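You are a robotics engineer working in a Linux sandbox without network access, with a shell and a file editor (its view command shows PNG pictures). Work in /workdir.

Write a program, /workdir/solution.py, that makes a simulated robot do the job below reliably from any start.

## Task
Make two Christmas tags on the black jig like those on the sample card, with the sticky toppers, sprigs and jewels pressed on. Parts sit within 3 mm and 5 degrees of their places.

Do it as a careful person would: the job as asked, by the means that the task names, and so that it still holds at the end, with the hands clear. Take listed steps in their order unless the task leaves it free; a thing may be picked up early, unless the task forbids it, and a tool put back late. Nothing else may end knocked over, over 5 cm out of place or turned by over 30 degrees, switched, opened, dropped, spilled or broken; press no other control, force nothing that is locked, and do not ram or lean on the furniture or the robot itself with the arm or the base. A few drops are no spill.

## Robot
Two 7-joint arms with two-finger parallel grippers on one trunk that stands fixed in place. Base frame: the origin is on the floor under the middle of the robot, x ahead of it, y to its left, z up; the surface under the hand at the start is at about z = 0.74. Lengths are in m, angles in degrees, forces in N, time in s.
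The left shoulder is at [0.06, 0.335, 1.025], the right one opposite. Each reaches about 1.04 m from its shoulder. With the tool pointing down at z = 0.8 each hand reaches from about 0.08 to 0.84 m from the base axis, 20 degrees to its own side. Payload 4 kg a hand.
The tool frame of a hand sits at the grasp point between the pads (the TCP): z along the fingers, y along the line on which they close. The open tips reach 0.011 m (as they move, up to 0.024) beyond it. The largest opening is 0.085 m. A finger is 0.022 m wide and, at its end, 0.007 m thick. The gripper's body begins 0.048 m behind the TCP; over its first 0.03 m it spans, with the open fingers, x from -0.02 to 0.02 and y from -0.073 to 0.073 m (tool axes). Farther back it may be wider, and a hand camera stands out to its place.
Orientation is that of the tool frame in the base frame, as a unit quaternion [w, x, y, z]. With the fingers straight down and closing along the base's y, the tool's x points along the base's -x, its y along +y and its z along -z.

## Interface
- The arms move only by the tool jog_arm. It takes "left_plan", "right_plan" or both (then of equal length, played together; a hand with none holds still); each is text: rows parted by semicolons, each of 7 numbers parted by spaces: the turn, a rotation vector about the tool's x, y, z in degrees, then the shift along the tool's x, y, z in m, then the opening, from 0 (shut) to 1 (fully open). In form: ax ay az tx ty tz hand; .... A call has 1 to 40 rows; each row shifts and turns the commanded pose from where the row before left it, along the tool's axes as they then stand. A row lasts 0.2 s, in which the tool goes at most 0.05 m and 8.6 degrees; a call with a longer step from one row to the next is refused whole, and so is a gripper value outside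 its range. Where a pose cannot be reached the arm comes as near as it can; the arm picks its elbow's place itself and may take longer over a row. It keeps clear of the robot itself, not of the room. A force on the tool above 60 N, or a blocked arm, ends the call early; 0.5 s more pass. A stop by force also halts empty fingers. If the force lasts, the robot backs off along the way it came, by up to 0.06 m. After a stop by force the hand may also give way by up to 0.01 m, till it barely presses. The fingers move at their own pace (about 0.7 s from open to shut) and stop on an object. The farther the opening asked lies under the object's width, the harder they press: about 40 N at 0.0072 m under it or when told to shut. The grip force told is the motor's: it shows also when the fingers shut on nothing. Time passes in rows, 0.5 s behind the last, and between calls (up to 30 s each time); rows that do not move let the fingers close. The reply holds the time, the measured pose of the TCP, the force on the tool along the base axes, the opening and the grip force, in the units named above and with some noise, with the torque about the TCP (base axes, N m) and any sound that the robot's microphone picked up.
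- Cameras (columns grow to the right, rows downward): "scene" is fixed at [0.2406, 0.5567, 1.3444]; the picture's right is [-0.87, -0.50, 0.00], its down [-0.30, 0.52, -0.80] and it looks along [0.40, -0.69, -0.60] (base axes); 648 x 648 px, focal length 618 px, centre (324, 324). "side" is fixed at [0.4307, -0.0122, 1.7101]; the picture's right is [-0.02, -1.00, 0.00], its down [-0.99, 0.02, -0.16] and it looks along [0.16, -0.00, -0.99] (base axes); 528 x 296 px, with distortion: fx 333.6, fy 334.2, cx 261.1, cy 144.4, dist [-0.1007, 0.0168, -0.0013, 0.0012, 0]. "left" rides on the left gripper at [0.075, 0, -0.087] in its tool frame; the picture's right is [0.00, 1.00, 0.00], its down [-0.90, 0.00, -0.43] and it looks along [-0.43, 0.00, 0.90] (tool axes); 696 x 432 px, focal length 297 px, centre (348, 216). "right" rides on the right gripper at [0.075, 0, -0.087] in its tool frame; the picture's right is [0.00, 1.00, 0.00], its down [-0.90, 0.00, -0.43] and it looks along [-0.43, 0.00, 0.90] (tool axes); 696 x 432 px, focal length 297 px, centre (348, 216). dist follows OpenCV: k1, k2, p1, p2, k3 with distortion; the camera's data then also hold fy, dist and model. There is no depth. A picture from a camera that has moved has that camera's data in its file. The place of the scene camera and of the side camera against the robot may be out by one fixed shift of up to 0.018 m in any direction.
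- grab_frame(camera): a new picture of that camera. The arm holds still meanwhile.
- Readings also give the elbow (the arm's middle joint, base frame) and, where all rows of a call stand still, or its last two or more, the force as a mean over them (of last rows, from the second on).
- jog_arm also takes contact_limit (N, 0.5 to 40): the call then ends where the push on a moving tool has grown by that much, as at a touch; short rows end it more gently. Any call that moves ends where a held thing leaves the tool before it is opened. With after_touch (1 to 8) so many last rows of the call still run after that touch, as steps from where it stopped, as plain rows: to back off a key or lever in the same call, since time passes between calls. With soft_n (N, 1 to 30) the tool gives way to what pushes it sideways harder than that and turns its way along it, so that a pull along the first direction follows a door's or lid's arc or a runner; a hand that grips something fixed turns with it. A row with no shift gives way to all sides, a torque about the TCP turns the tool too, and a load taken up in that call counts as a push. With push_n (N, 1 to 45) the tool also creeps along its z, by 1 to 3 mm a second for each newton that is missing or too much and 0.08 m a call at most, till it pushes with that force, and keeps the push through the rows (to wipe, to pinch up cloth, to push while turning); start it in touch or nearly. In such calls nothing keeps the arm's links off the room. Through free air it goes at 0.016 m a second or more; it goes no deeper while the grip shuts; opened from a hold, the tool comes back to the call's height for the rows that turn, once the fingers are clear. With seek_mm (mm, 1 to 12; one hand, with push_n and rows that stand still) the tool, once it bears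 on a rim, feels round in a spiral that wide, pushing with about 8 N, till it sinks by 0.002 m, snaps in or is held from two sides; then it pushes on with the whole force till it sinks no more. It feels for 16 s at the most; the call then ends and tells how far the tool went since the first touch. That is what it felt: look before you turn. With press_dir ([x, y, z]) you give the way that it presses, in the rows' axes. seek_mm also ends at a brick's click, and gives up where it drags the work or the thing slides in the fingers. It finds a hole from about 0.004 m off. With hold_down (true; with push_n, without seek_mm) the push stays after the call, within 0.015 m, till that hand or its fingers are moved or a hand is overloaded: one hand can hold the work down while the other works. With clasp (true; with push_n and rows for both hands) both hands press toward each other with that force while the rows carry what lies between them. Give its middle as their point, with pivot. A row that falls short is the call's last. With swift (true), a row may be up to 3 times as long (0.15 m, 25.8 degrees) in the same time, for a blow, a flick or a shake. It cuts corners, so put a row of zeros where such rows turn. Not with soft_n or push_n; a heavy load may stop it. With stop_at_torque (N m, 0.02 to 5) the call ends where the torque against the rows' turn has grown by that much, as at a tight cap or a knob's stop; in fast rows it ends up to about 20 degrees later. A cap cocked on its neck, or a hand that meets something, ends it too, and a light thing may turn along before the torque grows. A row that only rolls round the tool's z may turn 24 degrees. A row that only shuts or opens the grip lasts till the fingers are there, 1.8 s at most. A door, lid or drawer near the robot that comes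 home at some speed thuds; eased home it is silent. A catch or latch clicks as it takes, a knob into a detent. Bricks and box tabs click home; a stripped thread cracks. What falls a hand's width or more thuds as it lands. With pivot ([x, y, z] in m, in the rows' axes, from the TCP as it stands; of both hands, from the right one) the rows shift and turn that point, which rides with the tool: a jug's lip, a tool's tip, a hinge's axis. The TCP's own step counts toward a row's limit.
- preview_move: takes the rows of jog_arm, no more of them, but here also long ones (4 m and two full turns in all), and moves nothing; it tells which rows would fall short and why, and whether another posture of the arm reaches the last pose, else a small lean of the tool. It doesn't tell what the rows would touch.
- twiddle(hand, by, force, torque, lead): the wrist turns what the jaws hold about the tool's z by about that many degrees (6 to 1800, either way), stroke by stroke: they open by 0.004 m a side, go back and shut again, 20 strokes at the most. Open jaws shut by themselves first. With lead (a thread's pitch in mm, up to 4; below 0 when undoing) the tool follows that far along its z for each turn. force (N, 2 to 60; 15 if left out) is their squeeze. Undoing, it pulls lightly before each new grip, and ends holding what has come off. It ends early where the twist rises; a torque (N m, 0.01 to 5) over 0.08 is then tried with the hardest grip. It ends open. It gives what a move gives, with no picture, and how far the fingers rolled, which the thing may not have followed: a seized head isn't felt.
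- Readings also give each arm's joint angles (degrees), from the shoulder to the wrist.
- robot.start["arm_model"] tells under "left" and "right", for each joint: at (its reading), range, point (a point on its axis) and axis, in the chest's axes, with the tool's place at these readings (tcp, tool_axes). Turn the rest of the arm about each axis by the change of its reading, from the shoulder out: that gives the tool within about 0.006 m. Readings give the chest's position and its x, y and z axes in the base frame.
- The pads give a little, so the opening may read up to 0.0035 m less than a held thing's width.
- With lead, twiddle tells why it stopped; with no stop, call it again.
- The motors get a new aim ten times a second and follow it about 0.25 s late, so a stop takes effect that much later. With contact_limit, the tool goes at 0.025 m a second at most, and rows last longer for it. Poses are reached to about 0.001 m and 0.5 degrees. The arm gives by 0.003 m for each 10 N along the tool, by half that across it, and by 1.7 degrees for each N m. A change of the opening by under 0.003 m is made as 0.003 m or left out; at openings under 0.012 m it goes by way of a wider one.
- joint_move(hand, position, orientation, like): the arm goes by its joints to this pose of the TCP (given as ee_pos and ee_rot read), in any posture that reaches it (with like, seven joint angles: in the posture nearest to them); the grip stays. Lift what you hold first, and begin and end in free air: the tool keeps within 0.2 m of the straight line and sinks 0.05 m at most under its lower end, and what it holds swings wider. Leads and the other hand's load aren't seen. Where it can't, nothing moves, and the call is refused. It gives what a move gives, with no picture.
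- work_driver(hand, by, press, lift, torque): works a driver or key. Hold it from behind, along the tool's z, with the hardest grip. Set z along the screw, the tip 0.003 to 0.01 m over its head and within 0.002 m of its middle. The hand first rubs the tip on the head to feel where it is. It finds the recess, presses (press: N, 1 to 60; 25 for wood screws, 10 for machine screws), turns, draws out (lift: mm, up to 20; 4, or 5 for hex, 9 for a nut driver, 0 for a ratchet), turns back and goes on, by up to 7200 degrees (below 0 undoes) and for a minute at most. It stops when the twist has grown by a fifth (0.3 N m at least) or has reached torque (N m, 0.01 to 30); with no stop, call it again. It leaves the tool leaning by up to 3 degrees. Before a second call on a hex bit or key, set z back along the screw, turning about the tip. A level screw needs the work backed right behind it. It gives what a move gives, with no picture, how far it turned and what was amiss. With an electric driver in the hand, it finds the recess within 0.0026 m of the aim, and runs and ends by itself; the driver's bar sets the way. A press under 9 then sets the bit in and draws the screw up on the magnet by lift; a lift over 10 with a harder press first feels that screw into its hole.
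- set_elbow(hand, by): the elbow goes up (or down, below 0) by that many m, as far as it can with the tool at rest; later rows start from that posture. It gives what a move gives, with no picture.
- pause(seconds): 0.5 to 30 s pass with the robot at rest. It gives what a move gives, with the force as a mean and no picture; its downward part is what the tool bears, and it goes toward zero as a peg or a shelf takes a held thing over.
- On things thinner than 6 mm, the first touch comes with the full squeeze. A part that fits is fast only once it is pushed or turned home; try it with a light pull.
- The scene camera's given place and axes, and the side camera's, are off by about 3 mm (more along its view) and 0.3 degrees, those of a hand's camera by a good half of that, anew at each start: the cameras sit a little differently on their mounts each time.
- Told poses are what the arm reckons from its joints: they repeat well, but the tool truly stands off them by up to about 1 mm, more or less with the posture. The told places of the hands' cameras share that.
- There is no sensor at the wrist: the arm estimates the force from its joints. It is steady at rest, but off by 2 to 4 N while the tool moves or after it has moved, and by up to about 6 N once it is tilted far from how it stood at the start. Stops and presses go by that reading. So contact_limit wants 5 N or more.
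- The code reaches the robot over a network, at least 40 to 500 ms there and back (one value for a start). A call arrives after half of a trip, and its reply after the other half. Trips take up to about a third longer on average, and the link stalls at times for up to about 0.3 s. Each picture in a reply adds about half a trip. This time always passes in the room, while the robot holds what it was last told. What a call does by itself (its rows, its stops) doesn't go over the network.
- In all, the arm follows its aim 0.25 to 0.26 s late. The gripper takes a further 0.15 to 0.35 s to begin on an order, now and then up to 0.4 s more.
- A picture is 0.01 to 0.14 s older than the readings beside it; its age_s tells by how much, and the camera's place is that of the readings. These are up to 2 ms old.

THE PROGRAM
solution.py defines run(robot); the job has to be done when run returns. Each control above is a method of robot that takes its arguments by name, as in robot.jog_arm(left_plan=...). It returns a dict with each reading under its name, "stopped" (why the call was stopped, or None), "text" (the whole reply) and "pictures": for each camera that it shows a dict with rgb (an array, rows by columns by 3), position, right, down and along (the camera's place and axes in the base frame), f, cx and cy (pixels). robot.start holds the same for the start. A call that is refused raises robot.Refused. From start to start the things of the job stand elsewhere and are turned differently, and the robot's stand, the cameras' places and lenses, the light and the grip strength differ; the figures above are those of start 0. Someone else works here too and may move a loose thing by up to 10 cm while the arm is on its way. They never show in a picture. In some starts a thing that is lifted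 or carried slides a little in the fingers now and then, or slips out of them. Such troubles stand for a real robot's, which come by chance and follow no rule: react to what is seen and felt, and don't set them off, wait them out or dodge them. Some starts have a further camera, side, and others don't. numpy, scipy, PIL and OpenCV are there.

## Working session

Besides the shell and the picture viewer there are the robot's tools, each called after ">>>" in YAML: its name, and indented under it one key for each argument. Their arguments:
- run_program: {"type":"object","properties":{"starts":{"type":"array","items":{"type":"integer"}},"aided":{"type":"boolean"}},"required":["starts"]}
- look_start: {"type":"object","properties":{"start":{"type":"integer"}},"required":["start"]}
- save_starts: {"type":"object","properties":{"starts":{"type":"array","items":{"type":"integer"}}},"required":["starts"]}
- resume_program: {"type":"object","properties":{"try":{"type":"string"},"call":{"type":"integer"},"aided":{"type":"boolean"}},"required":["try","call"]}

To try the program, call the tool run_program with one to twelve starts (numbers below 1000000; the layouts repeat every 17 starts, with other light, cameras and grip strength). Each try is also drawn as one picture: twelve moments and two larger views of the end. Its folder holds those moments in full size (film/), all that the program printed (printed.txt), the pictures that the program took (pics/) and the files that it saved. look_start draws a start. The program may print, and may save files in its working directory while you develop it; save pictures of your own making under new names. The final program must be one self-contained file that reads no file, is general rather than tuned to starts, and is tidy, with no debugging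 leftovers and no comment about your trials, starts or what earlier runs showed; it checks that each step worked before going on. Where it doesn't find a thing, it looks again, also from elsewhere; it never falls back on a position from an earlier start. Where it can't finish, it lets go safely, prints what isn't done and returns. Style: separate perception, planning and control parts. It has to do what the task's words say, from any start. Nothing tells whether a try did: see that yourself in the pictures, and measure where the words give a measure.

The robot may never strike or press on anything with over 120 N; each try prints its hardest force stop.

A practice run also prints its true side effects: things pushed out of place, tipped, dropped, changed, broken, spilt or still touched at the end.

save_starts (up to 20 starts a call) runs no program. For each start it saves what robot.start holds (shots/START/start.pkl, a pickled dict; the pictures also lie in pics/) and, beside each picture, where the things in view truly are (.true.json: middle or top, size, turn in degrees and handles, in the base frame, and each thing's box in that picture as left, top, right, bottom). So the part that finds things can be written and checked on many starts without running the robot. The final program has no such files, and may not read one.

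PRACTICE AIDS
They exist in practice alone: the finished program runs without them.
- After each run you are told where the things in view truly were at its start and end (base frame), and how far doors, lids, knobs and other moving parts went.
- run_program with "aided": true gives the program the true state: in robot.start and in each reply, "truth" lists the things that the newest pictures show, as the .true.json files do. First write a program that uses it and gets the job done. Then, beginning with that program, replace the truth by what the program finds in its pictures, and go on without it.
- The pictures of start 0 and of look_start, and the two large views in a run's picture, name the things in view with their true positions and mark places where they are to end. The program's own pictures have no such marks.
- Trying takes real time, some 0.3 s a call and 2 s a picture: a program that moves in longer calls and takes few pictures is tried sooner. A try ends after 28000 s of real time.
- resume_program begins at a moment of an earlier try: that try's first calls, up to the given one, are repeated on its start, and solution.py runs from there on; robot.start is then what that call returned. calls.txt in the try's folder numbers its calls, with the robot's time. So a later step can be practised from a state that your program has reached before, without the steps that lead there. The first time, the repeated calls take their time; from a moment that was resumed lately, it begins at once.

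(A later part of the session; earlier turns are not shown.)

```bash
cd /workdir && cat src/d_planning.py src/e_control.py
```

```text
# --------------------------------------------------------------------------------------
# Planning
# --------------------------------------------------------------------------------------

@dataclass(frozen=True)
class Part:
    """A kind of part and how it may be handled."""
    shape: Shape
    step: int     # the leaflet's step in which it is put on
    holds: tuple  # (yaw of the hand, middle of the contact along the pad, allowed shifts of the pad)
    wall: float   # height of the sides that the pads can bear on
    clearance: float = 1.1 * MM  # of the fingertips over its underside, to keep them off the glue

    def face_down(self):
        mirrored = tuple((np.pi - yaw, middle, shifts) for yaw, middle, shifts in self.holds)
        return Part(self.shape.back, self.step, mirrored, self.shape.height)


def holds(*rows):
    """Holds in degrees and mm, each also with the hand turned half round."""
    return tuple((np.radians(yaw + half), sign * middle * MM, tuple(MM * np.array(shifts)))
                 for yaw, middle, shifts in rows for half, sign in ((0, 1), (180, -1)))


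TAG_HOLDS = holds((0, 0, (0, -12, 12, -24, 24)))
TOPPER_HOLDS = holds((0, 10, (0,)))
SPRIG_SHIFTS = (0, -2, 2, -4, 4, -6, 6)
JEWEL_HOLDS = holds(*((yaw, 0, SPRIG_SHIFTS) for yaw in range(-90, 90, 9)))

TAGS = [Part(shape, 2, TAG_HOLDS, 2 * MM, -6 * MM) for shape in (BURGUNDY_TAG, RAINBOW_TAG)]

# What goes on each tag, in an order that leaves room for the fingers.
TRIMMINGS = {
    RAINBOW_TAG: [Part(BERRY_SPRIG, 3, holds((90, -2, (0,)), (0, 0, SPRIG_SHIFTS)), 3.8 * MM),
                  Part(FIR_SPRIG, 3, holds((0, 0, SPRIG_SHIFTS)), 3.8 * MM),
                  Part(WHITE_TOPPER, 3, TOPPER_HOLDS, 4.2 * MM),
                  Part(SILVER_JEWEL, 4, JEWEL_HOLDS, Jewel.WALL)],
    BURGUNDY_TAG: [Part(GOLD_TOPPER, 3, TOPPER_HOLDS, 4.2 * MM),
                   *3 * [Part(GOLD_JEWEL, 4, JEWEL_HOLDS, Jewel.WALL)]],
}

APPROACH_GAP = 3.5 * MM
RELEASE_GAP = 1.8 * MM
DODGE = 0.7 * MM
LEAST_OVERLAP = 1.9 * MM   # of a pad and the side that it bears on
PEDESTAL_ROOM = 6 * MM     # for the fingertips under the edge of a part on its pedestal
REACH_MARGIN = MM * np.array([4, 0, 20, 0])
CROWN_OPENING = 10.1 * MM  # of the fingers that press on the steep slopes of a jewel
PITCHES = np.radians([0, *(sign * size for size in (3, 6, 9, 12, 15, 18, 21, 24) for sign in (1, -1))])
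RESCUE_PITCHES = np.radians([0, 14, -14, 25, -25, 40, -40])
SLACKS = MM * np.array([2.5, 1.4, 0.5])  # between the fingers and what lies round a fallen part


@dataclass
class Grip:
    """How a thing is held: the TCP's pose in the thing's frame, the hand's pitch, and the width held."""
    pose: np.ndarray
    pitch: float
    width: float

    @property
    def clearance(self):
        """The height of the fingertips' lowest corner over the thing's underside."""
        return self.pose[2] - tip_drop(self.width, self.pitch)

    @property
    def depth(self):
        """How far the fingertips stand out under the thing."""
        return max(-self.clearance, 0)


@dataclass
class Transfer:
    """A way to take a part and to lay it."""
    grip: Grip
    gap: float                 # between each finger and the part on the way down to it
    spin: float = 0.0          # the turn that a jewel is taken to have when gripped
    offset: np.ndarray = None  # from the part's place, to make room for the fingers


@dataclass
class Rescue(Transfer):
    """A way to take a fallen part as it lies, so as to put it down where it can be taken well."""
    spot: np.ndarray = None
    turn_over: bool = False


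@dataclass
class Drag(Transfer):
    """A way to draw a thing along under the shut fingertips, so as to make room round a fallen tag."""
    start: np.ndarray = None
    legs: list = None


def tool_axes(yaw, pitch):
    """Fingers down; at yaw 0 they close along y and a pitch leans their tips forward."""
    cos, sin = np.cos(pitch), np.sin(pitch)
    return turn(yaw) @ np.array([[-cos, 0, sin], [0, 1, 0], [-sin, 0, -cos]])


def beyond_reach(side, pose, pitch):
    """The level vector by which pose lies beyond the reach of the left (1) or right (-1) arm."""
    wrist = pose[:3] - WRIST_TO_TCP * tool_axes(pose[3], pitch)[:, 2] - SHOULDER * [1, side, 1]
    out = np.hypot(wrist[0], wrist[1])
    return wrist * [1, 1, 0] * max(1 - np.sqrt(WRIST_REACH ** 2 - wrist[2] ** 2) / out, 0)


def least_pitch(side, pose):
    """The smallest pitch that brings the hand as near to pose as any does."""
    pitches = np.radians([0, 5, -5, 10, -10, 15, -15, 20, -20, 25, -25])
    return min(pitches, key=lambda pitch: np.linalg.norm(beyond_reach(side, pose, pitch)) + 0.08 * abs(pitch))


def bearing(side, point):
    """The direction in which an arm stretches to reach point."""
    return np.arctan2(point[1] - side * SHOULDER[1], point[0] - SHOULDER[0])


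def unwound(side, yaw):
    """The yaw on the one turn that this arm's wrist has: mostly to its own side."""
    return side * (wrap(side * yaw - np.radians(125)) + np.radians(125))


def easy_yaw(side, point):
    """A yaw that looks ahead and keeps the wrist off its stop."""
    return side * max(side * bearing(side, point) + np.radians(12), 0)


def awkwardness(side, tcp):
    """A cost for turning the hand far from ahead, or toward the wrist's stop."""
    past_stop = side * (bearing(side, tcp) - unwound(side, tcp[3]))
    return 0.5 * unwound(side, tcp[3]) ** 2 + 25 * max(past_stop, 0)


def make_grip(part, yaw, middle, shift, pitch, room):
    """The grip on a part with this much room under it, or None where the pads would not get enough of it."""
    outline = part.shape.outline @ turn(yaw)[:2, :2]
    across = outline[np.abs(outline[:, 0] - middle - shift) < FINGER_HALF_WIDTH, 1]
    slope = np.sin(pitch)
    highest = part.wall - LEAST_OVERLAP + shift * slope - FINGER_HALF_WIDTH * abs(slope)
    if highest < -room:
        return None
    tip_height = np.clip(part.clearance, -room, highest) + FINGER_HALF_WIDTH * abs(slope)
    tip = np.array([middle + shift, (across.max() + across.min()) / 2, tip_height])
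    tcp = tip - tip_reach(np.ptp(across)) * np.array([slope, 0, -np.cos(pitch)])
    return Grip(np.r_[turn(yaw) @ tcp, yaw], pitch, np.ptp(across))


def finger_room(tcp, grip, gap, obstacles):
    """How far each finger, opened by gap, stays from obstacles (n, 2); below 0 where it meets them."""
    local = (obstacles - tcp[:2]) @ turn(tcp[3])[:2, :2]
    along = np.abs(local[:, :1] - (tip_reach(grip.width) - 3 * MM) * np.sin(grip.pitch)) - FINGER_HALF_WIDTH
    half = (FINGER_THICKNESS + gap) / 2
    across = np.abs(local[:, 1:] * [1, -1] - grip.width / 2 - half) - half
    outside = np.hypot(np.maximum(along, 0), np.maximum(across, 0))
    return np.min(outside + np.minimum(np.maximum(along, across), 0), axis=0, initial=np.inf)


def finger_middles(tcp, opening):
    """The spots (2, 2) under the middles of the two fingers."""
    return np.array([compose(tcp, [0, side * (opening + FINGER_THICKNESS) / 2, 0, 0])[:2] for side in (-1, 1)])


def crowding(tcp, grip, gap, obstacles):
    """A cost for fingers that come near obstacles."""
    return float(np.sum(np.maximum(3.5 - finger_room(tcp, grip, gap, obstacles) / MM, 0) ** 2))


def reaches(side, ends, grip):
    """Whether the arm reaches a thing, with this grip, at all of the poses ends."""
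    return not any(beyond_reach(side, compose(end, grip.pose) + REACH_MARGIN, grip.pitch).any() for end in ends)


def reachable_grip(part, side, ends, hold, room):
    """The most upright grip of this hold with which the arm reaches the part at all of ends."""
    for pitch in PITCHES:
        grip = make_grip(part, *hold, pitch, room)
        if grip and reaches(side, ends, grip):
            return grip
    return None


def plan_transfers(part, side, source, target, near_source, near_target, raised):
    """Ways for an arm to take a part from source to target past obstacles, best first.
    raised tells that the part lies on its pedestal, with room under its edges."""
    near_source, near_target = (points[np.linalg.norm(points - pose[:2], axis=1) < 0.06]
                                for points, pose in ((near_source, source), (near_target, target)))
    plans = []
    for (yaw, middle, shifts), spin in itertools.product(part.holds, range(part.shape.symmetry)):
        spun = source + [0, 0, 0, 2 * np.pi * spin / part.shape.symmetry]
        for shift in shifts:
            grip = reachable_grip(part, side, (spun, target), (yaw, middle, shift), PEDESTAL_ROOM * raised)
            if grip is None:
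                continue
            taking = compose(spun, grip.pose)
            if finger_room(taking, grip, RELEASE_GAP, near_source).min() < 0:
                continue
            room = finger_room(taking, grip, 0, near_source).min()
            gap = np.clip(room - 1 * MM, RELEASE_GAP, APPROACH_GAP)
            cost = (30 * abs(grip.pitch) + 0.5 * abs(shift) / MM + 5 * max(part.clearance - grip.clearance, 0) / MM
                    + 5 * (spin != 0) + awkwardness(side, taking) + crowding(taking, grip, APPROACH_GAP, near_source))
            for dodge in (0, -DODGE, DODGE):
                offset = np.r_[turn(yaw) @ [0, dodge, 0], 0]
                laying = compose(compose(target, offset), grip.pose)
                extra = 2 * (dodge != 0) + awkwardness(side, laying) + crowding(laying, grip, RELEASE_GAP, near_target)
                plans.append((cost + extra, Transfer(grip, gap, spun[3] - source[3], offset)))
    return [plan for _, plan in sorted(plans, key=lambda item: item[0])]


def meeting_heights(along, heights, pitch, half_width):
    """How high the middle of a fingertip that comes straight down is when the finger meets
    points that lie along its width and at heights."""
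    ahead, lean = along * (np.sign(pitch) or 1), abs(pitch) + 1e-6
    under = np.minimum(-ahead * np.tan(lean), (half_width + ahead * np.cos(lean)) / np.sin(lean))
    return np.where(ahead < half_width * np.cos(lean), heights + under, -np.inf)


def pinch(rim, ground, pitch, slack):
    """Lower the fingers on both sides of a rim till they stand on the ground, and close them.
    Both are points in the hand's level frame. Returns a cost, the middle of the fingertips and
    the width held; or None where that gives no hold."""
    floor = TABLE + FINGER_HALF_WIDTH * abs(np.sin(pitch))
    between = rim[meeting_heights(rim[:, 0], rim[:, 2], pitch, FINGER_HALF_WIDTH) > floor, 1]
    if len(between) < 8 or not 8 * MM < np.ptp(between) < MAX_OPENING - 12 * MM:
        return None
    middle, width = (between.max() + between.min()) / 2, np.ptp(between)
    beside = np.abs(ground[:, 1] - middle) - width / 2
    heights = meeting_heights(ground[:, 0], ground[:, 2], pitch, FINGER_HALF_WIDTH + slack)
    heights -= np.maximum(beside - (FINGER_THICKNESS + 1 * MM + 2 * slack), 0) / FINGER_TAPER
    tip = np.array([0, middle, heights[beside > 1 * MM + slack].max(initial=floor)])
    if heights[beside > 0.5 * MM].max(initial=floor) > tip[2] + 1 * MM:
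        return None
    x, y, z = ((rim - tip) @ tool_axes(0, pitch)).T
    overlap = np.minimum(-z, FINGER_HALF_WIDTH - np.abs(x))
    contacts = [(side * y > width / 2 - 0.5 * MM) & (overlap > 1.3 * MM) for side in (-1, 1)]
    if not all(contact.any() for contact in contacts):
        return None
    skew = cKDTree(rim[contacts[0], ::2]).query(rim[contacts[1], ::2])[0].min() / width
    shallow = max(3 - min(overlap[contact].max() for contact in contacts) / MM, 0)
    return (20 * skew + (3 if pitch else 6) * shallow, tip, width) if skew < 0.45 else None


def plan_rescues(part, side, pose, spot, ground, snags):
    """Ways for an arm to take a part that lies at pose, on and among ground (n, 3), to spot; best first."""
    shape, plans = part.shape, []
    ground = ground[np.linalg.norm(ground[:, :2] - pose[:2], axis=1) < shape.radius + 0.03]
    rim = spread(pose, np.pad(shape.outline, ((0, 0), (0, 1)), constant_values=part.wall))[0]
    snags = np.vstack([np.empty((0, 2)), *snags])
    yaws = pose[3] + np.radians(range(0, 360, 180 if shape.is_large else 10))
    shares = np.linspace(-1, 1, 45 if shape.is_large else 15)
    pitches = RESCUE_PITCHES[part.wall < 3 * MM:]  # only a pad's corner gets low enough for a thin edge
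    for yaw, pitch, share in itertools.product(yaws, pitches, shares):
        shift = share * (0.9 * shape.radius + 4 * MM) + np.sign(pitch) * 6 * MM
        frame = compose(np.r_[pose[:2], 0, yaw], [shift, 0, 0, 0])
        local = [(points - frame[:3]) @ turn(yaw) for points in (rim, ground)]
        for slack in SLACKS:
            found = pinch(*local, pitch, slack)
            if found:
                cost, tip, width = found
                tcp = compose(frame, np.r_[tip - tip_reach(width) * tool_axes(0, pitch)[:, 2], 0])
                grip = Grip(relative(pose, tcp), pitch, width)
                if reaches(side, (pose, spot), grip):
                    near_snags = np.linalg.norm(finger_middles(tcp, width)[:, None] - snags, axis=-1) / (7 * MM)
                    cost += (15 * abs(pitch) + 5 * abs(share) - 3 * slack / MM + awkwardness(side, tcp)
                             + 4 * np.exp(-near_snags ** 2).sum())
                    plans.append((cost, Rescue(grip, 1 * MM + slack, spot=spot)))
                break
    return [plan for _, plan in sorted(plans, key=lambda item: item[0])]


def cross_grip(shape, grip):
    """Where a second hand can take a held thing crosswise: the middle of its upper side in the
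    first hand's tool frame, and its width there."""
    outline = shape.outline @ turn(grip.pose[3])[:2, :2]
    across = outline[np.abs(outline[:, 1]) < 6 * MM, 0]
    middle = turn(grip.pose[3]) @ [(across.max() + across.min()) / 2, 0, shape.height]
    return (middle - grip.pose[:3]) @ tool_axes(grip.pose[3], grip.pitch), np.ptp(across)


def make_touch(shape, opening, yaw, shift, pitch):
    """How the fingertips bear on a laid part: opened, astride a jewel's crown, or shut on a flat top."""
    if opening:
        edge, height = -shift, np.interp(opening / 2, *shape.profile[:0:-1].T)
    else:
        edge, height = np.sign(pitch) * FINGER_HALF_WIDTH, shape.height
    tcp = height * UP - tool_axes(yaw, pitch) @ [edge, 0, tip_reach(opening)]
    return Grip(np.r_[tcp, yaw], pitch, opening)


def overlook(pose, touch):
    """The pose from which the hand sees, past its fingers, a part that it touches at pose."""
    return compose(compose(pose, touch.pose), [0.018 * (touch.pitch < 0), 0, 0.035, 0])


def plan_press(shape, side, pose, obstacles, opening=0.0):
    """The best way for an arm to press on a part that lies at pose among obstacles, or None."""
    obstacles = obstacles[np.linalg.norm(obstacles - pose[:2], axis=1) < 0.04]
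    options = []
    for yaw, shift in itertools.product(np.radians(range(0, 360, 15)), MM * np.array([0, -2.5, 2.5, -5, 5])):
        touches = (make_touch(shape, opening, yaw, shift, pitch) for pitch in PITCHES)
< truncated lines 301-303 >
...   tcp = compose(pose, touch.pose)
            overhang = max(2 * FINGER_HALF_WIDTH + 8 * MM - np.ptp(shape.outline @ turn(yaw)[:2, 0]), 0)
            options.append((30 * abs(touch.pitch) + (0.5 * abs(shift) + overhang) / MM + awkwardness(side, tcp)
                            + crowding(tcp, touch, 0, obstacles), touch))
    return min(options, key=lambda option: option[0], default=(0, None))[1]


# --------------------------------------------------------------------------------------
# Control
# --------------------------------------------------------------------------------------

OVERSHOOT = 6 * MM  # how far past a surface a hand aims so as to feel it
MEETING = np.array([0.45, 0.0, 0.98])  # where a part goes from hand to hand
CORNER_PITCH = np.radians(35)  # with it, the corners of one hand's pads fit between the other's


class Arm:
    """One arm with its gripper and camera. side is 1 for the left and -1 for the right."""
    ROWS_PER_CALL = 40
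    ROW_TURN = np.radians(8)
    CLEAR_HEIGHT = TABLE + 0.085
    TOUCH = 6.0
    GIVE = 0.72 * MM  # the aim runs ahead of the tool by this for each newton
    PUSH_LEAN = 0.28  # a push that is aimed straight down also drives outward from the shoulder

    def __init__(self, robot, side):
        self.robot, self.side = robot, side
        self.name = "left" if side > 0 else "right"
        self.height_error = 0.0
        self.mount_error = np.zeros(3)
        self.gains = np.ones(3)
        self.reading = robot.start
        self.aim = self.tool
        self.opening = MAX_OPENING
        self.held_width = None
        self.rest_place = None  # pose and pitch at which the held thing can be put down
        self.strain = np.zeros(4)
        self.stiff_fingers = True

    @property
    def tool(self):
        """The measured place and axes of the TCP."""
        w, x, y, z = self.reading[self.name + "_ee_rot"]
        place = np.array(self.reading[self.name + "_ee_pos"]) - self.height_error * UP
        return place, Rotation.from_quat([x, y, z, w]).as_matrix()

    @staticmethod
    def _stance(tool):
        """Pose and pitch for a place and axes."""
        place, axes = tool
        return np.r_[place, np.arctan2(-axes[0, 1], axes[1, 1])], np.arctan2(-axes[2, 0], -axes[2, 2])

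    @property
    def pose(self):
        return self._stance(self.tool)[0]

    @property
    def pitch(self):
        return self._stance(self.aim)[1]

    @property
    def width(self):
        return self.reading[self.name + "_grip_width"]

    @property
    def splayed(self):
        """Whether the opened fingers are being pushed apart."""
        return 0 < self.opening < self.width - 0.95 * MM

    @property
    def upward_force(self):
        return self.reading[self.name + "_wrist_force"][2]

    @property
    def tip_height(self):
        pose, pitch = self._stance(self.tool)
        return pose[2] - tip_drop(self.width, pitch)

    def _path(self, stops, step):
        """Places and axes, a row apart, from the aim through stops, each a pose and a pitch."""
        path, (pose, pitch) = [], self._stance(self.aim)
        here = np.r_[pose[:3], unwound(self.side, pose[3]), pitch]
        for pose, pitch in stops:
            there = np.r_[pose[:3], unwound(self.side, pose[3]), pitch]
            way = there - here
            count = max(np.linalg.norm(way[:3]) / step, np.linalg.norm(way[3:]) / self.ROW_TURN)
            for point in np.linspace(here, there, int(count) + 2)[1:]:
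                path.append((point[:3] - beyond_reach(self.side, point[:4], point[4]), tool_axes(*point[3:])))
            here = there
        return path

    def _plan(self, path):
        rows = []
        for (start, axes), (end, end_axes) in zip([self.aim] + path, path):
            spin = Rotation.from_matrix(axes.T @ end_axes).as_rotvec(degrees=True)
            row = *spin, *(end - start) @ axes, self.opening / MAX_OPENING
            rows.append(" ".join(f"{value:.6f}" for value in row))
        return {self.name + "_plan": ";".join(rows)}

    def _play(self, path, **options):
        """Run a path. Returns why it was stopped, or None."""
        stopped = None
        for first in range(0, len(path), self.ROWS_PER_CALL):
            piece = path[first:first + self.ROWS_PER_CALL]
            self.reading = self.robot.jog_arm(**self._plan(piece), **options)
            stopped = self.reading["stopped"]
            self.aim = self.tool if stopped else piece[-1]
            if stopped:
                break
        if self.held_width is not None and not self.holding():
            raise Trouble("it slipped from the fingers")
        return stopped

    def move(self, *stops, step=0.03):
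        """Go through stops in free air and come to rest."""
        for allowed in (2.5 * MM, 5 * MM):
            path = self._path(stops, step)
            stopped = self._play(path + path[-1:])
            miss = np.linalg.norm(self.tool[0] - path[-1][0])
            if not stopped and miss < allowed:
                return
            self.aim, stops = self.tool, stops[-1:]
            only_let_go = stopped and "left the tool" in stopped and self.held_width is None
            if (stopped or miss > 10 * MM) and not only_let_go:
                break
        raise Trouble(f"the {self.name} arm did not get there ({stopped or 'it fell short'})")

    def shift(self, by, step, force=TOUCH):
        """Shift and turn the aim gently. Returns whether this force stopped the hand."""
        aim, pitch = self._stance(self.aim)
        return bool(self._play(self._path([(aim + by, pitch)], step), contact_limit=force))

    def can_reach(self, stops):
        path = self._path(stops, 0.1)
        path = path[::-(len(path) // self.ROWS_PER_CALL + 1)][::-1]
        return "fall short" not in self.robot.preview_move(**self._plan(path))["text"]

    def route(self, pose, pitch, height=CLEAR_HEIGHT):
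        """Stops that lead up to height, across, and down to pose."""
        here, own_pitch = self._stance(self.aim)
        stops = [(np.r_[here[:2], height, here[3]], own_pitch)] if here[2] < height - 1 * MM else []
        if pose[2] < height:
            stops.append((np.r_[pose[:2], height, pose[3]], pitch))
        return stops + [(pose, pitch)]

    def travel(self, pose, opening=None):
        """Take the empty hand to pose, as upright as its reach allows."""
        self.rise_to(self.CLEAR_HEIGHT)
        self.opening = self.opening if opening is None else opening
        self.move(*self.route(pose, least_pitch(self.side, pose)))

    def rise_to(self, z, step=0.015):
        pose, pitch = self._stance(self.aim)
        if pose[2] < z - 1 * MM:
            self.move((np.r_[pose[:2], z, pose[3]], pitch), step=step)

    def settle(self, pose, tolerance=0.4 * MM):
        """Nudge the aim till the measured pose is at pose, or something is in the way."""
        for gain in (1.0, 0.7, 0.7, 0.7):
            error = np.r_[(pose - self.pose)[:3], wrap(pose[3] - self.pose[3])]
            if np.abs(error[:3]).max() < tolerance and abs(error[3]) < np.radians(0.6):
                return
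            if self.shift(gain * error, 2 * MM):
                return

    def feel_down(self, z, step=1 * MM):
        """Lower the TCP toward z. Returns whether something stopped it."""
        return self.shift(np.array([0, 0, z - self.pose[2], 0]), step)

    def glide(self, *shifts):
        """Shift the aim slowly by each of these in turn, whatever the hand feels."""
        aim, pitch = self._stance(self.aim)
        path = self._path([(aim + shift, pitch) for shift in np.cumsum(shifts, axis=0)], 1.5 * MM)
        self._play(path + path[-1:])

    def bear_down(self, z, force):
        """Lower the TCP to z, where it meets a thing, and stay pushing on that with about this force."""
        way = np.r_[turn(bearing(self.side, self.pose)) @ [-self.PUSH_LEAN, 0, -1], 0]
        unloaded, missing, gap = self.upward_force, force, self.pose[2] - z
        for _ in range(3):
            self.glide([0, 0, -gap, 0], missing * self.GIVE * way)
            self.strain = self.strain + missing * self.GIVE * way
            missing, gap = force - (self.upward_force - unloaded), 0
            if missing < force / 4 or self.splayed:
                return
        self.ease_off(0.01)
        raise Trouble("nothing was felt under the fingers")

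    def _sway(self, stops):
        if not any(beyond_reach(self.side, *stop).any() for stop in stops):
            self._play(self._path(stops, 3 * MM))

    def rock(self, angle, edge):
        """Pitch the hand about the line across its fingertips that lies edge from their middle."""
        aim, pitch = self._stance(self.aim)
        pivot = np.array([np.sign(angle) * edge, 0, tip_reach(self.width)])
        self._sway([(aim + np.r_[(self.aim[1] - tool_axes(aim[3], other)) @ pivot, 0], other)
                    for other in np.linspace(pitch, pitch + angle, 6)[1:]])

    def twist(self, angle, pivot):
        """Turn the hand about the upright line through pivot, away from the wrist's stop and back."""
        aim, pitch = self._stance(self.aim)
        lever, yaws = (self.pose - pivot)[:3], self.side * angle * (1 - np.abs(np.linspace(-1, 1, 13)[1:]))
        self._sway([(aim + np.r_[turn(yaw) @ lever - lever, yaw], pitch) for yaw in yaws])

    def ease_off(self, height, dabs=()):
        """Take back the push and rise by height. In between, dab with each of these shares of the push."""
        strain, self.strain = self.strain, np.zeros(4)
        hop, rest = np.r_[1.5 * MM * UP, 0], np.zeros(4)
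        again = [shift for dab in dabs for shift in (hop, -hop, dab * strain, rest, rest, -dab * strain)]
        self.glide(-strain, *again, np.r_[height * UP, 0])

    def wiggle(self, angle):
        """Turn the hand to and fro, which loosens a held thing that is stuck down."""
        aim, pitch = self._stance(self.aim)
        stops = [(aim + [0, 0, 0.5 * MM, yaw], pitch) for yaw in (angle, angle, -angle, -angle, 0)]
        self._play(self._path(stops, 2 * MM))

    def set_opening(self, opening):
        """Move the fingers, and wait till they are there or have closed on something."""
        self.opening = float(np.clip(opening, 0, MAX_OPENING))
        for _ in range(3):
            self._play([self.aim])
            if abs(self.width - self.opening) < 1.5 * MM or self.holding():
                return

    def grasp(self, width, leeway=0.0):
        """Close on a thing of this width, or narrower by up to leeway. Returns whether one is
        held; if not, the fingers are open again."""
        opening = self.opening
        for expected in width - 3 * MM * np.arange(leeway // (3 * MM) + 1):
            self.set_opening(expected - SQUEEZE)
            if self.holding():
                break
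        if self.holding() and abs(self.width - expected) < 3 * MM + leeway / 3:
            self.held_width, self.rest_place = self.width, (self.pose, self.pitch)
            return True
        self.set_opening(opening)
        return False

    def holding(self):
        return self.width > self.opening + 1 * MM and self.reading[self.name + "_grip_force"] > 4

    def release(self, gap=RELEASE_GAP):
        if self.held_width is not None:
            opening, self.held_width = self.held_width + 2 * gap, None
            self.set_opening(opening)

    def put_down(self):
        """Carry the held thing over its rest place, lower it till it touches and let it go."""
        pose, pitch = self.rest_place
        above = pose + [0, 0, 0.01, 0]
        self.move(*self.route(above, pitch, max(above[2], self.pose[2]) + 0.015), step=0.02)
        self.settle(above)
        self.feel_down(TABLE + tip_drop(self.width, pitch) - OVERSHOOT, step=2 * MM)
        self.release()

    def roll(self, angle):
        """Turn the hand about its fingers' axis."""
        place, axes = self.aim
        path = [(place, axes @ turn(part)) for part in np.linspace(0, angle, int(abs(angle) / self.ROW_TURN) + 2)]
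        self._play(path[1:] + path[-1:])

    def take_over(self, giver, spot, width, ground):
        """Take a thing from the other hand, crosswise and from its far side, which turns it over.
        spot is the middle of its near side in the giver's tool frame; ground is where it may be put down."""
        yaw, pitch, back = self.side * np.pi / 2, CORNER_PITCH - np.pi / 2, np.array([0, self.side, 0, 0])
        for arm in (self, giver):
            arm.rise_to(MEETING[2])
        giver.move((np.r_[MEETING, -yaw], -np.pi / 2), step=0.02)
        giver.roll(self.side * np.pi / 2)
        corner = giver.tool[0] + giver.tool[1] @ spot + 2.2 * MM * UP
        deepest = min(giver.width / 2 - 5 * MM, 3 * MM)  # past the thing, before the corner jams between the pads
        tcp = np.r_[corner - tool_axes(yaw, pitch) @ [FINGER_HALF_WIDTH, 0, tip_reach(width)], yaw]
        try:
            self.opening = width + 2 * APPROACH_GAP
            self.move((tcp + 0.06 * back, pitch), (tcp + 12 * MM * back, pitch), step=0.02)
            for depth in (deepest, deepest - 1.5 * MM):
                self.settle(tcp + 10 * MM * back)
                self.shift(-(10 * MM + depth) * back, 1 * MM)
                if self.grasp(width):
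                    break
            else:
                raise Trouble("the other hand could not take it")
            self.rest_place = np.r_[ground + tip_drop(width, CORNER_PITCH) * UP, 0], CORNER_PITCH
            giver.release()
        finally:
            self.move((tcp + 0.06 * back, pitch), step=0.01)
            giver.roll(-self.side * np.pi / 2)
            (giver if giver.held_width is None else self).park()

    def look(self):
        picture = dict(self.robot.grab_frame(camera=self.name)["pictures"][self.name])
        picture["position"] = np.array(picture["position"]) - self.height_error * UP
        return View(picture, self.tool, self.width, self.mount_error, self.gains)

    def look_from(self, pose):
        self.travel(pose, MAX_OPENING)
        return self.look()

    def set_height(self, error):
        """Take in that the arm's heights read this much too high."""
        self.height_error += error
        self.aim = (self.aim[0] - error * UP, self.aim[1])

    @property
    def parking(self):
        return np.array([0.42, 0.38 * self.side, 1.0, np.radians(40) * self.side])

    def park(self):
        if apart(self.pose, self.parking) > 0.02:
            self.travel(self.parking)

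    def unfold(self):
        """Go to the parking place in the elbow-out posture that unwound() counts on."""
        axes = tool_axes(self.parking[3], 0)
        x, y, z, w = Rotation.from_matrix(axes).as_quat()
        try:
            self.reading = self.robot.joint_move(hand=self.name, position=self.parking[:3].tolist(),
                                                 orientation=[w, x, y, z], like=ELBOW_OUT)
            self.aim = self.tool
        except self.robot.Refused:
            self.park()
```

```bash
cd /workdir && cat exp4.py; echo ------; cat bond.py; echo ------; cat tmp/ed.py; cat tmp/chk118.py; cat runs/123*/printed.txt | tail -80
```

```text
# ======== experiment (not part of the final program) ========
def bond_test(job, side, name, put_back=False):
    robot = job.robot
    KEYS = ['gold joy', 'gold jewel', 'white joy', 'berry', 'fir sprig', 'silver jewel']
    tp = lambda t: np.r_[t['centre'], np.radians(t['yaw'] + 90)]
    arm = job.arm(side)
    def state():
        ts = robot.grab_frame(camera=arm.name)['truth']
        tag = [t for t in ts if name in t['name']][0]
        return tag, [t for t in ts if any(k in t['name'] for k in KEYS) and np.linalg.norm(np.array(t['centre']) - tag['centre']) < .05]
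    arm.travel(np.array([.58, 0, .9, 0]), .066)
    pose = tp(state()[0])
    tcp = np.r_[pose[:2], .756 - .005 + tip_reach(.058), pose[3]]
    arm.travel(tcp + [0, 0, .04, 0], .066); tag, before = state()
    arm.feel_down(tcp[2], step=.003); arm.settle(tcp, .0007); arm.grasp(.058)
    local = lambda t: (np.array(t['centre']) - arm.tool[0]) @ arm.tool[1]
    was = [local(t) - local(tag) for t in before]
    arm.move((tcp + [0, 0, .02, 0], 0), step=.004)
    arm.move((np.array([.55, side * .2, .95, 0]), 0), step=.02)
    arm.move((np.array([.62, side * .2, .95, 0]), np.radians(80)), step=.02)
    arm.reading = robot.pause(seconds=1); tag, after = state()
    key = lambda v: np.array([v[1], np.hypot(v[0], v[2])])
    print('BONDS tilt', tag['tilt'], 'moved on the tag, mm:', ', '.join('%s %.1f' % (k['name'][:8], 1e3 * min([np.linalg.norm(key(local(t) - local(tag)) - key(w)) for t in after if t['name'] == k['name']] + [.099])) for k, w in zip(before, was)))
def show(arm, what):
    print(what, arm.reading[arm.name + '_ee_pos'], arm.reading[arm.name + '_wrist_force'], arm.width)
def run(robot):
    job = Job(robot); arm = job.arm(-1); rng = np.random.default_rng(1)
    arm.travel(np.array([.62, -.118, .85, 0]), 0)
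    jewels = lambda r: sorted([t['centre'] for t in r['truth'] if 'gold jewel' in t['name']])
    js = jewels(robot.grab_frame(camera='right')); print(js); rest = np.zeros(4); n = s = 0
    for k in range(3):
        c = js[k]
        touch = make_touch(GOLD_JEWEL, 0, .24, 0, 0); tcp = compose(np.r_[c[:2], .758, 0], touch.pose)
        arm.rise_to(.80); arm.move((tcp + [0, 0, .012, 0], 0)); arm.move((tcp + [0, 0, .0045, 0], 0), step=.01); arm.settle(tcp + [0, 0, .0035, 0])
        for i in range(18):
            j = np.r_[rng.normal(0, .0005, 2), 0, 0]
            arm.glide(j + [0, 0, -.0055, 0], rest); F = arm.upward_force; z = arm.pose[2] - tcp[2]
            arm.glide([0, 0, .002, 0], [0, 0, .0035, 0] - j); n += 1
            now = min(jewels(arm.reading), key=lambda q: apart(q, c))
            print('%.1f/%.1f' % (F - arm.upward_force, z * 1e3), end=' ')
            if now[2] > .7615:
                s += 1; print('STUCK', now)
                for rock, twist in PEELS:
                    arm.move((tcp + [0, 0, .0015, 0], 0), step=.004); arm.bear_down(tcp[2], 9)
                    arm.rock(rock, .003) if rock else arm.twist(twist, tcp)
                    arm.ease_off(.0045)
                    if min(jewels(arm.reading), key=lambda q: apart(q, c))[2] < .7615: break
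                arm.move((tcp + [0, 0, .008, 0], 0), step=.01); arm.settle(tcp + [0, 0, .0035, 0])
        print(jewels(arm.reading))
    print('dabs', n, 'stuck', s)
    arm.travel(np.array([.62, -.118, .85, 0]), 0); print(jewels(robot.grab_frame(camera='right')))
    bond_test(job, -1, 'thick burgundy')
------


# ======== glue test after a finished try (not part of the final program) ========
def run(robot):
    job = Job(robot)
    SAMPLE = {'gold joy': [(-4.2, .3, -1.2)], 'gold jewel': [(31.2, 14.1, 0), (-29, -17.2, 0), (-40.9, 6.1, 0)], 'white joy': [(-4.2, 0, 0)], 'berry': [(-40.8, 8.3, 0)], 'fir sprig': [(30.7, 3.2, 8.2)], 'silver jewel': [(-30.8, -18, 0)]}
    tp = lambda t: np.r_[t['centre'], np.radians(t['yaw'] + 90)]
    for side, name in ((1, 'thick rainbow'), (-1, 'thick burgundy')):
        arm = job.arm(side)
        def state():
            ts = robot.grab_frame(camera=arm.name)['truth']
            tag = [t for t in ts if name in t['name']][0]
            return tag, [t for t in ts if any(k in t['name'] for k in SAMPLE) and np.linalg.norm(np.array(t['centre']) - tag['centre']) < .05]
        arm.travel(np.array([.56, 0, .95, 0]), .066)
        pose = tp(state()[0])
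        tcp = np.r_[pose[:2], .756 - .005 + tip_reach(.058), pose[3]]
        arm.travel(tcp + [0, 0, .04, 0], .066); tag, before = state()
        out = []
        for t in before:
            r = relative(tp(tag), tp(t)); key = [k for k in SAMPLE if k in t['name']][0]
            w = min(SAMPLE[key], key=lambda w: apart(w, r * 1e3))
            out.append('%s %.1f/%.0f%s' % (key[:8], apart(w, r * 1e3), np.degrees(r[3]) - w[2], ' TILT%d' % t['tilt'] if t['tilt'] > 1 else ''))
        print('FINAL', tag['name'], 'z', tag['foot_top_z'], ', '.join(out))
        arm.feel_down(tcp[2], step=.003); arm.settle(tcp, .0007); arm.grasp(.058)
        local = lambda t: (np.array(t['centre']) - arm.tool[0]) @ arm.tool[1]
        was = [local(t) - local(tag) for t in before]
        try:
            arm.move((tcp + [0, 0, .02, 0], 0), step=.004)
            arm.move((np.array([.55, side * .2, .95, 0]), 0), step=.02)
            arm.move((np.array([.62, side * .2, .95, 0]), np.radians(80)), step=.02)
            arm.reading = robot.pause(seconds=1); tag, after = state()
            key = lambda v: np.array([v[1], np.hypot(v[0], v[2])])
            print('BONDS tilt', tag['tilt'], 'moved on the tag, mm:', ', '.join('%s %.1f' % (k['name'][:8], 1e3 * min([np.linalg.norm(key(local(t) - local(tag)) - key(w)) for t in after if t['name'] == k['name']] + [.099])) for k, w in zip(before, was)))
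            if side > 0:
                arm.move((np.array([.55, side * .2, .95, 0]), 0), step=.02)
                arm.move((np.array([.40, side * .15, .80, 0]), 0), step=.02); arm.feel_down(.75, step=.002); arm.release()
                arm.park()
        except Trouble as e: print('BONDS test broke off:', e); arm.release(); arm.park()
------
def sub(f,a,b):
    f='/workdir/src/'+f; s=open(f).read(); assert s.count(a)==1,(f,a,s.count(a)); open(f,'w').write(s.replace(a,b))
def between(f,a,b,new):
    f='/workdir/src/'+f; s=open(f).read(); assert s.count(a)==1,(f,a,s.count(a)); i=s.index(a); j=s.index(b,i+1) if b else len(s); open(f,'w').write(s[:i]+new+s[j:])
import numpy as np
D={
126:"575 19 -90;571 19 -90;606 22 -83;534 28 -90;543 0 -89;574 -69 -90;571 -68 -90;546 -85 -89;534 -62 -89;606 -53 -90",
127:"625 -31 -90;620 -31 -90;655 -28 -83;583 -23 -89;593 -50 -89;624 -119 -90;621 -118 -90;595 -136 -89;584 -112 -89;656 -104 -89",
128:"574 19 -90;570 19 -90;606 22 -83;532 28 -90;543 0 -90;574 -68 -90;571 -68 -89;606 -53 -88;546 -86 -88;533 -63 -90",
130:"524 19 -90;520 18 -90;556 22 -82;483 28 -90;492 0 -90;524 -68 -90;520 -69 -90;495 -86 -89;482 -63 -89;555 -54 -88",
131:"524 19 -90;521 19 -90;555 22 -82;484 28 -89;493 0 -90;524 -69 -90;521 -69 -90;482 -64 -84;495 -85 -89;555 -55 -91",
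132:"674 -31 -90;669 -32 -90;705 -28 -82;633 -22 -90;643 -48 -90;674 -119 -90;671 -118 -90;646 -136 -89;706 -103 -89;633 -113 -89",
133:"524 -31 -90;520 -31 -90;555 -28 -82;484 -22 -90;492 -50 -90;524 -117 -90;520 -118 -90;495 -135 -88;483 -112 -89;556 -104 -90",
134:"624 119 -90;621 119 -90;656 121 -82;583 128 -90;593 100 -90;624 32 -89;620 32 -89;596 14 -88;583 38 -87;656 46 22",
135:"624 -31 -90;620 -31 -90;655 -28 -82;583 -23 -90;594 -51 -88;624 -118 -89;621 -117 -89;596 -135 -89;583 -111 -90;656 -103 -89"}
R=[(-4.2,0,0),(30.7,3.2,8.2),(-40.8,8.3,0),(-30.8,-18,0)]
G=[(31.2,14.1),(-29,-17.2),(-40.9,6.1)]
def rel(t,p):
    a=np.radians(t[2]+90);d=p[:2]-t[:2]
    return np.array([np.cos(a)*d[0]+np.sin(a)*d[1],-np.sin(a)*d[0]+np.cos(a)*d[1],p[2]-t[2]])
for s,v in D.items():
    P=np.array([[float(x) for x in r.split()] for r in v.split(';')])
    e=[rel(P[0],P[1+i])-R[i] for i in range(4)]+[rel(P[5],P[6])-(-4.2,.3,0)]
    for j in (7,8,9):
        r=rel(P[5],P[j]); e.append(min((r-(*g,0) for g in G),key=lambda q:np.hypot(*q[:2])))
    e=np.array(e); jew=[3,5,6,7]; e[jew,2]=(e[jew,2]+18)%36-18
    print(s,'mm',np.hypot(e[:,0],e[:,1]).round(1),'deg',e[:,2].round(0))
[[0.583, -0.111, 0.761], [0.596, -0.135, 0.761], [0.656, -0.103, 0.761]]
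3.7/-0.2 4.0/0.0 4.4/-0.4 3.6/-0.3 4.1/-0.3 3.8/0.0 5.0/-0.2 3.6/-0.2 3.5/-0.1 3.8/-0.3 2.7/-0.3 STUCK [0.583, -0.111, 0.764]
3.3/-0.2 2.5/-0.2 4.2/-0.2 5.0/-0.2 2.9/-0.2 4.9/0.0 3.3/-0.4 [[0.583, -0.11, 0.761], [0.597, -0.135, 0.761], [0.658, -0.103, 0.761]]
2.4/-0.1 4.6/-0.2 2.4/-0.2 STUCK [0.597, -0.135, 0.765]
4.3/-0.1 3.7/-0.1 2.9/-0.2 5.7/-0.4 6.1/-0.3 4.1/-0.2 3.1/-0.3 3.6/-0.3 2.0/-0.2 3.8/-0.2 3.6/-0.2 5.2/-0.2 3.0/0.0 2.8/-0.2 3.6/-0.3 [[0.582, -0.111, 0.761], [0.596, -0.135, 0.761], [0.657, -0.104, 0.761]]
4.7/-0.3 3.0/-0.2 2.5/-0.1 5.7/-0.2 2.2/-0.2 3.8/-0.1 4.2/0.0 4.3/-0.3 4.1/-0.1 2.6/-0.1 2.4/-0.2 4.1/-0.2 2.4/-0.2 3.7/-0.1 3.1/-0.1 3.5/-0.2 5.0/-0.2 2.4/-0.2 [[0.582, -0.111, 0.761], [0.595, -0.135, 0.761], [0.656, -0.104, 0.761]]
dabs 54 stuck 2
[[0.582, -0.111, 0.761], [0.595, -0.135, 0.761], [0.656, -0.104, 0.761]]
BONDS tilt 80 moved on the tag, mm: gold joy 0.8, gold jew 1.1, gold jew 0.6, gold jew 1.2
```

```bash
cd /workdir && sed -n 195,375p src/f_job.py
```

```text
            view = arm.look_from(spot * [1, 1, 1, arm.side])
            for shape, levels, yaw_range, enough in passes:
                found = [item for z in levels
                         for item in search(shape, view, np.r_[spot[:2], z, self.board_yaw[side]], radius, yaw_range, 8)
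                         if item[1] > enough and self.may_be_loose(shape, view, item[0])]
                for pose, _ in sorted(found, key=lambda item: -item[1])[:2]:
                    if all(apart(along_sight(view, shape, pose, place[2]), place) > 8 * MM for place in tried):
                        tried.append(pose)
                        yield arm, view, pose

    def neighbours(self, view, shape, pose):
        """Shapes and poses of the parts on pedestals round a shape at pose."""
        middle = np.r_[pose[:2], LEVELS[0], self.board_yaw[self.side_of(pose)]]
        return [(other, place) for other in LOOSE_SHAPES for place, quality in search(other, view, middle, 0.09)
                if quality > SURE and self.is_raised(place) and self.may_be_loose(other, view, place)
                and apart(along_sight(view, other, place, pose[2]), pose) > shape.radius / 2 + 6 * MM]

    def find_board(self, side):
        spots = [compose(self.jig, [x, side * y, 0, 0])[:2] for x, y in ((0.02, 0.19), (-0.04, 0.25), (0.08, 0.25))]
        return self.find_fixture(BOARDS[side], spots)

    def obstacles(self, task):
        """Points that cover the jig's pins and the other trimmings that are in their places."""
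        laid = [(other.part.shape, other.pose) for other in self.tasks
                if other.base and other.settled and other is not task]
        return footprints([(JIG, self.jig), *laid], TABLE + PAD_TOP + 1 * MM)

    def first_in_reach(self, arm, plans, ends):
        """The first of plans with which the arm can go down to the part at all of ends(plan), or None."""
        refused = []
        for plan in plans:
            tcps = [compose(end, plan.grip.pose) for end in ends(plan)]
            yaws = np.array([plan.grip.pitch] + [tcp[3] for tcp in tcps])
            if any(np.abs(wrap(yaws - other)).max() < np.radians(10) for other in refused):
                continue
            if arm.can_reach([(tcp + [0, 0, z, 0], plan.grip.pitch) for tcp in tcps for z in (0.02, 0, 0.02)]):
                return plan
            refused.append(yaws)
            if len(refused) > 12:
                break
        return None

    def plan(self, arm, task, source, things):
        """The best transfer that the arm can make past things that stand round the part, or None."""
        target, fixed = self.target(task), self.obstacles(task)
        near_source = np.vstack([footprints(things, source[2] + 1.5 * MM), *task.snags])
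        plans = plan_transfers(task.part, arm.side, source, target, near_source, fixed, self.is_raised(source))
        return self.first_in_reach(arm, plans, lambda plan: (source + [0, 0, 0, plan.spin], target))

    def approach(self, arm, task, view, guess):
        """Hover over a part that seems to lie on its pedestal and look again. Returns its pose and a plan, or None."""
        shape = task.part.shape
        plan = self.plan(arm, task, guess, self.neighbours(view, shape, guess))
        if plan is None:
            return None
        sightings = []
        for go_there in (self.stand_aside, self.hover):
            go_there(arm, plan, guess)
            close = arm.look()
            found = search(shape, close, guess, 10 * MM, np.radians(8), 1)
            if not found or found[0][1] < LIKELY:
                return None
            sightings.append((close, found[0][0]))
        pose, views = triangulate(shape, sightings), [seen for seen, _ in sightings]
        qualities = [shape.quality(seen, pose) for seen in views]
        if (max(qualities) < SURE or min(qualities) < LIKELY or abs(pose[2] - LEVELS[0]) > 5 * MM
                or not shape.shows_this_side(views, pose)):
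            return None
        return refine(shape, [close], along_sight(close, shape, pose, LEVELS[0]), 0.4 * MM), plan

    def identify(self, task, views, guess):
        """The task's part as it lies near guess, face up or down, and its pose with its tilts; or None."""
        for part in [task.part] + ([task.part.face_down()] if task.base else []):
            shape = part.shape
            pose = locate(shape, views, np.r_[guess[:2], LEVELS[1], 0],
                          lambda pose: self.may_be_loose(shape, views[0], pose[:4]) and self.is_clear(pose))
            if (pose is not None and np.median([shape.quality(view, pose) for view in views]) > SURE
                    and shape.shows_this_side(views, pose)):
                return part, pose
        return None

    def examine(self, arm, task, guess):
        """Look from all sides at a part that may have fallen. Returns its pose and a plan, or None."""
        views = [arm.look_from(np.r_[guess[0], guess[1] + arm.side * out, TABLE + 0.075, arm.side * yaw])
                 for out, yaw in CLOSE_STATIONS]
        found = self.identify(task, views, guess)
        if found is None:
            return None
        part, pose = found
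        board = self.find_board(arm.side)
        things = [(JIG, self.jig), (SAMPLE_CARD, self.card), (BOARDS[arm.side], board),
                  *self.settled_things(), *self.neighbours(views[0], part.shape, pose[:4])]
        pose = grounded(part.shape, pose, terrain(things))
        plan = self.plan_fallen(self.arm(arm.side), task, part, pose, board, things)
        return plan and (pose[:4], plan)

    def plan_fallen(self, arm, task, part, pose, board, things):
        """A transfer for a part that lies well. Else a rescue: of a trimming to the bare spot, and
        of a tag to its block, as its edges are too thin for a good grip on flat ground."""
        if is_level(pose) and part is task.part and (task.base or self.is_raised(pose) or self.is_on_jig(pose)):
            plan = self.plan(arm, task, pose[:4], things)
            if plan:
                return plan
        if task.base:
            spot = compose(self.jig, [*BARE_SPOT, pose[3]])
        else:
            spot = compose(board, [*MM * np.array(TAG_BLOCKS[arm.side]), PEDESTAL_TOP + 8 * MM, 0])
        plans = plan_rescues(part, arm.side, pose, spot, terrain(things), task.snags)
        plan = self.first_in_reach(arm, plans, lambda plan: (pose, spot))
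        if task.base is None and (plan is None or task.snags):
            return self.plan_drag(arm.side, part.shape, pose, board, things) or plan
        if plan and is_level(pose) and part is not task.part:
            plan.turn_over = plan.grip.pitch == 0 and np.hypot(*plan.grip.pose[:2]) < part.shape.radius / 2 + 2 * MM
        return plan

    def plan_drag(self, side, shape, pose, board, things):
        """Make room round a fallen tag: draw the board aside where the tag leans in the gap, else
        draw the tag off the jig's far end or onto the bare bench. None where none of that would help."""
        foot, (x, y) = spread(pose, shape.foot), relative(self.jig, pose)[:2]
        if BOARDS[side].spans(board, pose) or not JIG.spans(self.jig, foot, margin=0.03):
            return None
        if not is_level(pose) and BOARDS[side].spans(board, foot, margin=10 * MM) and self.board_drags[side] < 2:
            self.board_drags[side] += 1
            shape, pose = BOARDS[side], compose(board, BOARD_MIDDLE * [1, side, 1, 1])
            shifts = [(0, side * BOARD_DRAG)]
        elif BOARDS[side].spans(board, foot, margin=-3 * MM):
            return None
        elif not is_level(pose) and 0 < x < PAST_THE_JIG - 10 * MM:  # a guide pin bars the other way
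            shifts = [(PAST_THE_JIG - x, 0)]
        else:
            shifts = [(BARE_SPOT[0] - x, 0), (0, -0.3 * y)]
        touch = plan_press(shape, side, pose[:4], footprints(things, pose[2] + shape.height))
        legs = [np.r_[turn(self.jig[3]) @ [*shift, 0], 0] for shift in shifts]
        return touch and Drag(touch, 0, start=pose[:4], legs=legs)

    def stand_aside(self, arm, plan, pose):
        """Go to where the part is seen from another angle than from right over it."""
        tcp = compose(np.r_[pose[:2], LEVELS[0] + 0.042, pose[3] + plan.spin], plan.grip.pose)
        ways = [compose(tcp, [0, dy, 0, 0]) for dy in (-0.055, 0.055)]
        arm.travel(min(ways, key=lambda way: apart(way, SHOULDER * [1, arm.side, 1])), MAX_OPENING)

    def hover(self, arm, plan, pose):
        """Bring the opened fingers over a part, clear of anything on a pedestal."""
        tcp = compose(np.r_[pose[:2], LEVELS[0] + 0.02 + plan.grip.depth, pose[3] + plan.spin], plan.grip.pose)
        arm.opening = min(plan.grip.width + 2 * plan.gap, MAX_OPENING)
        if apart(tcp, arm.pose) > 5 * MM or abs(wrap(tcp[3] - arm.pose[3])) > np.radians(10):
            arm.move(*arm.route(tcp, plan.grip.pitch, tcp[2] + 0.02))
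        else:
            arm.move((tcp, plan.grip.pitch))

    # ---- Handling a part ----

    def find(self, task):
        """An arm that has seen the part from close by, the part's pose, and a plan for it."""
        for arm, view, guess in self.sightings(task):
            undisturbed = task.left_at is None and self.is_raised(guess)
            found = (undisturbed and self.approach(arm, task, view, guess)) or self.examine(arm, task, guess)
            if found:
                return arm, *found
        if task.base and task.left_at is not None:
            found = isinstance(task.part.shape, Jewel) and self.find_by_change(task)
            if found:
                return found
            self.brush(task.base)
        task.failures += 2
        raise Trouble("it was not found within reach")

    def find_by_change(self, task):
        """As find, or None, for a jewel that fell on a topper of its own colour: by what has changed on the tag."""
        shape, (station, before) = task.part.shape, task.base.portrait
        topper = max((other for other in self.tasks if other.base is task.base),
                     key=lambda other: other.part.shape.radius)
        if not topper.laid:
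            return None
        arm = self.arm(self.side_of(topper.pose))
        pose = newcomer(shape, before, arm.look_from(station), topper.part.shape, topper.pose)
        plan = pose is not None and self.plan(arm, task, pose, self.settled_things())
        if not plan:
            return None
        plan.gap *= 2
        return arm, pose, plan
```

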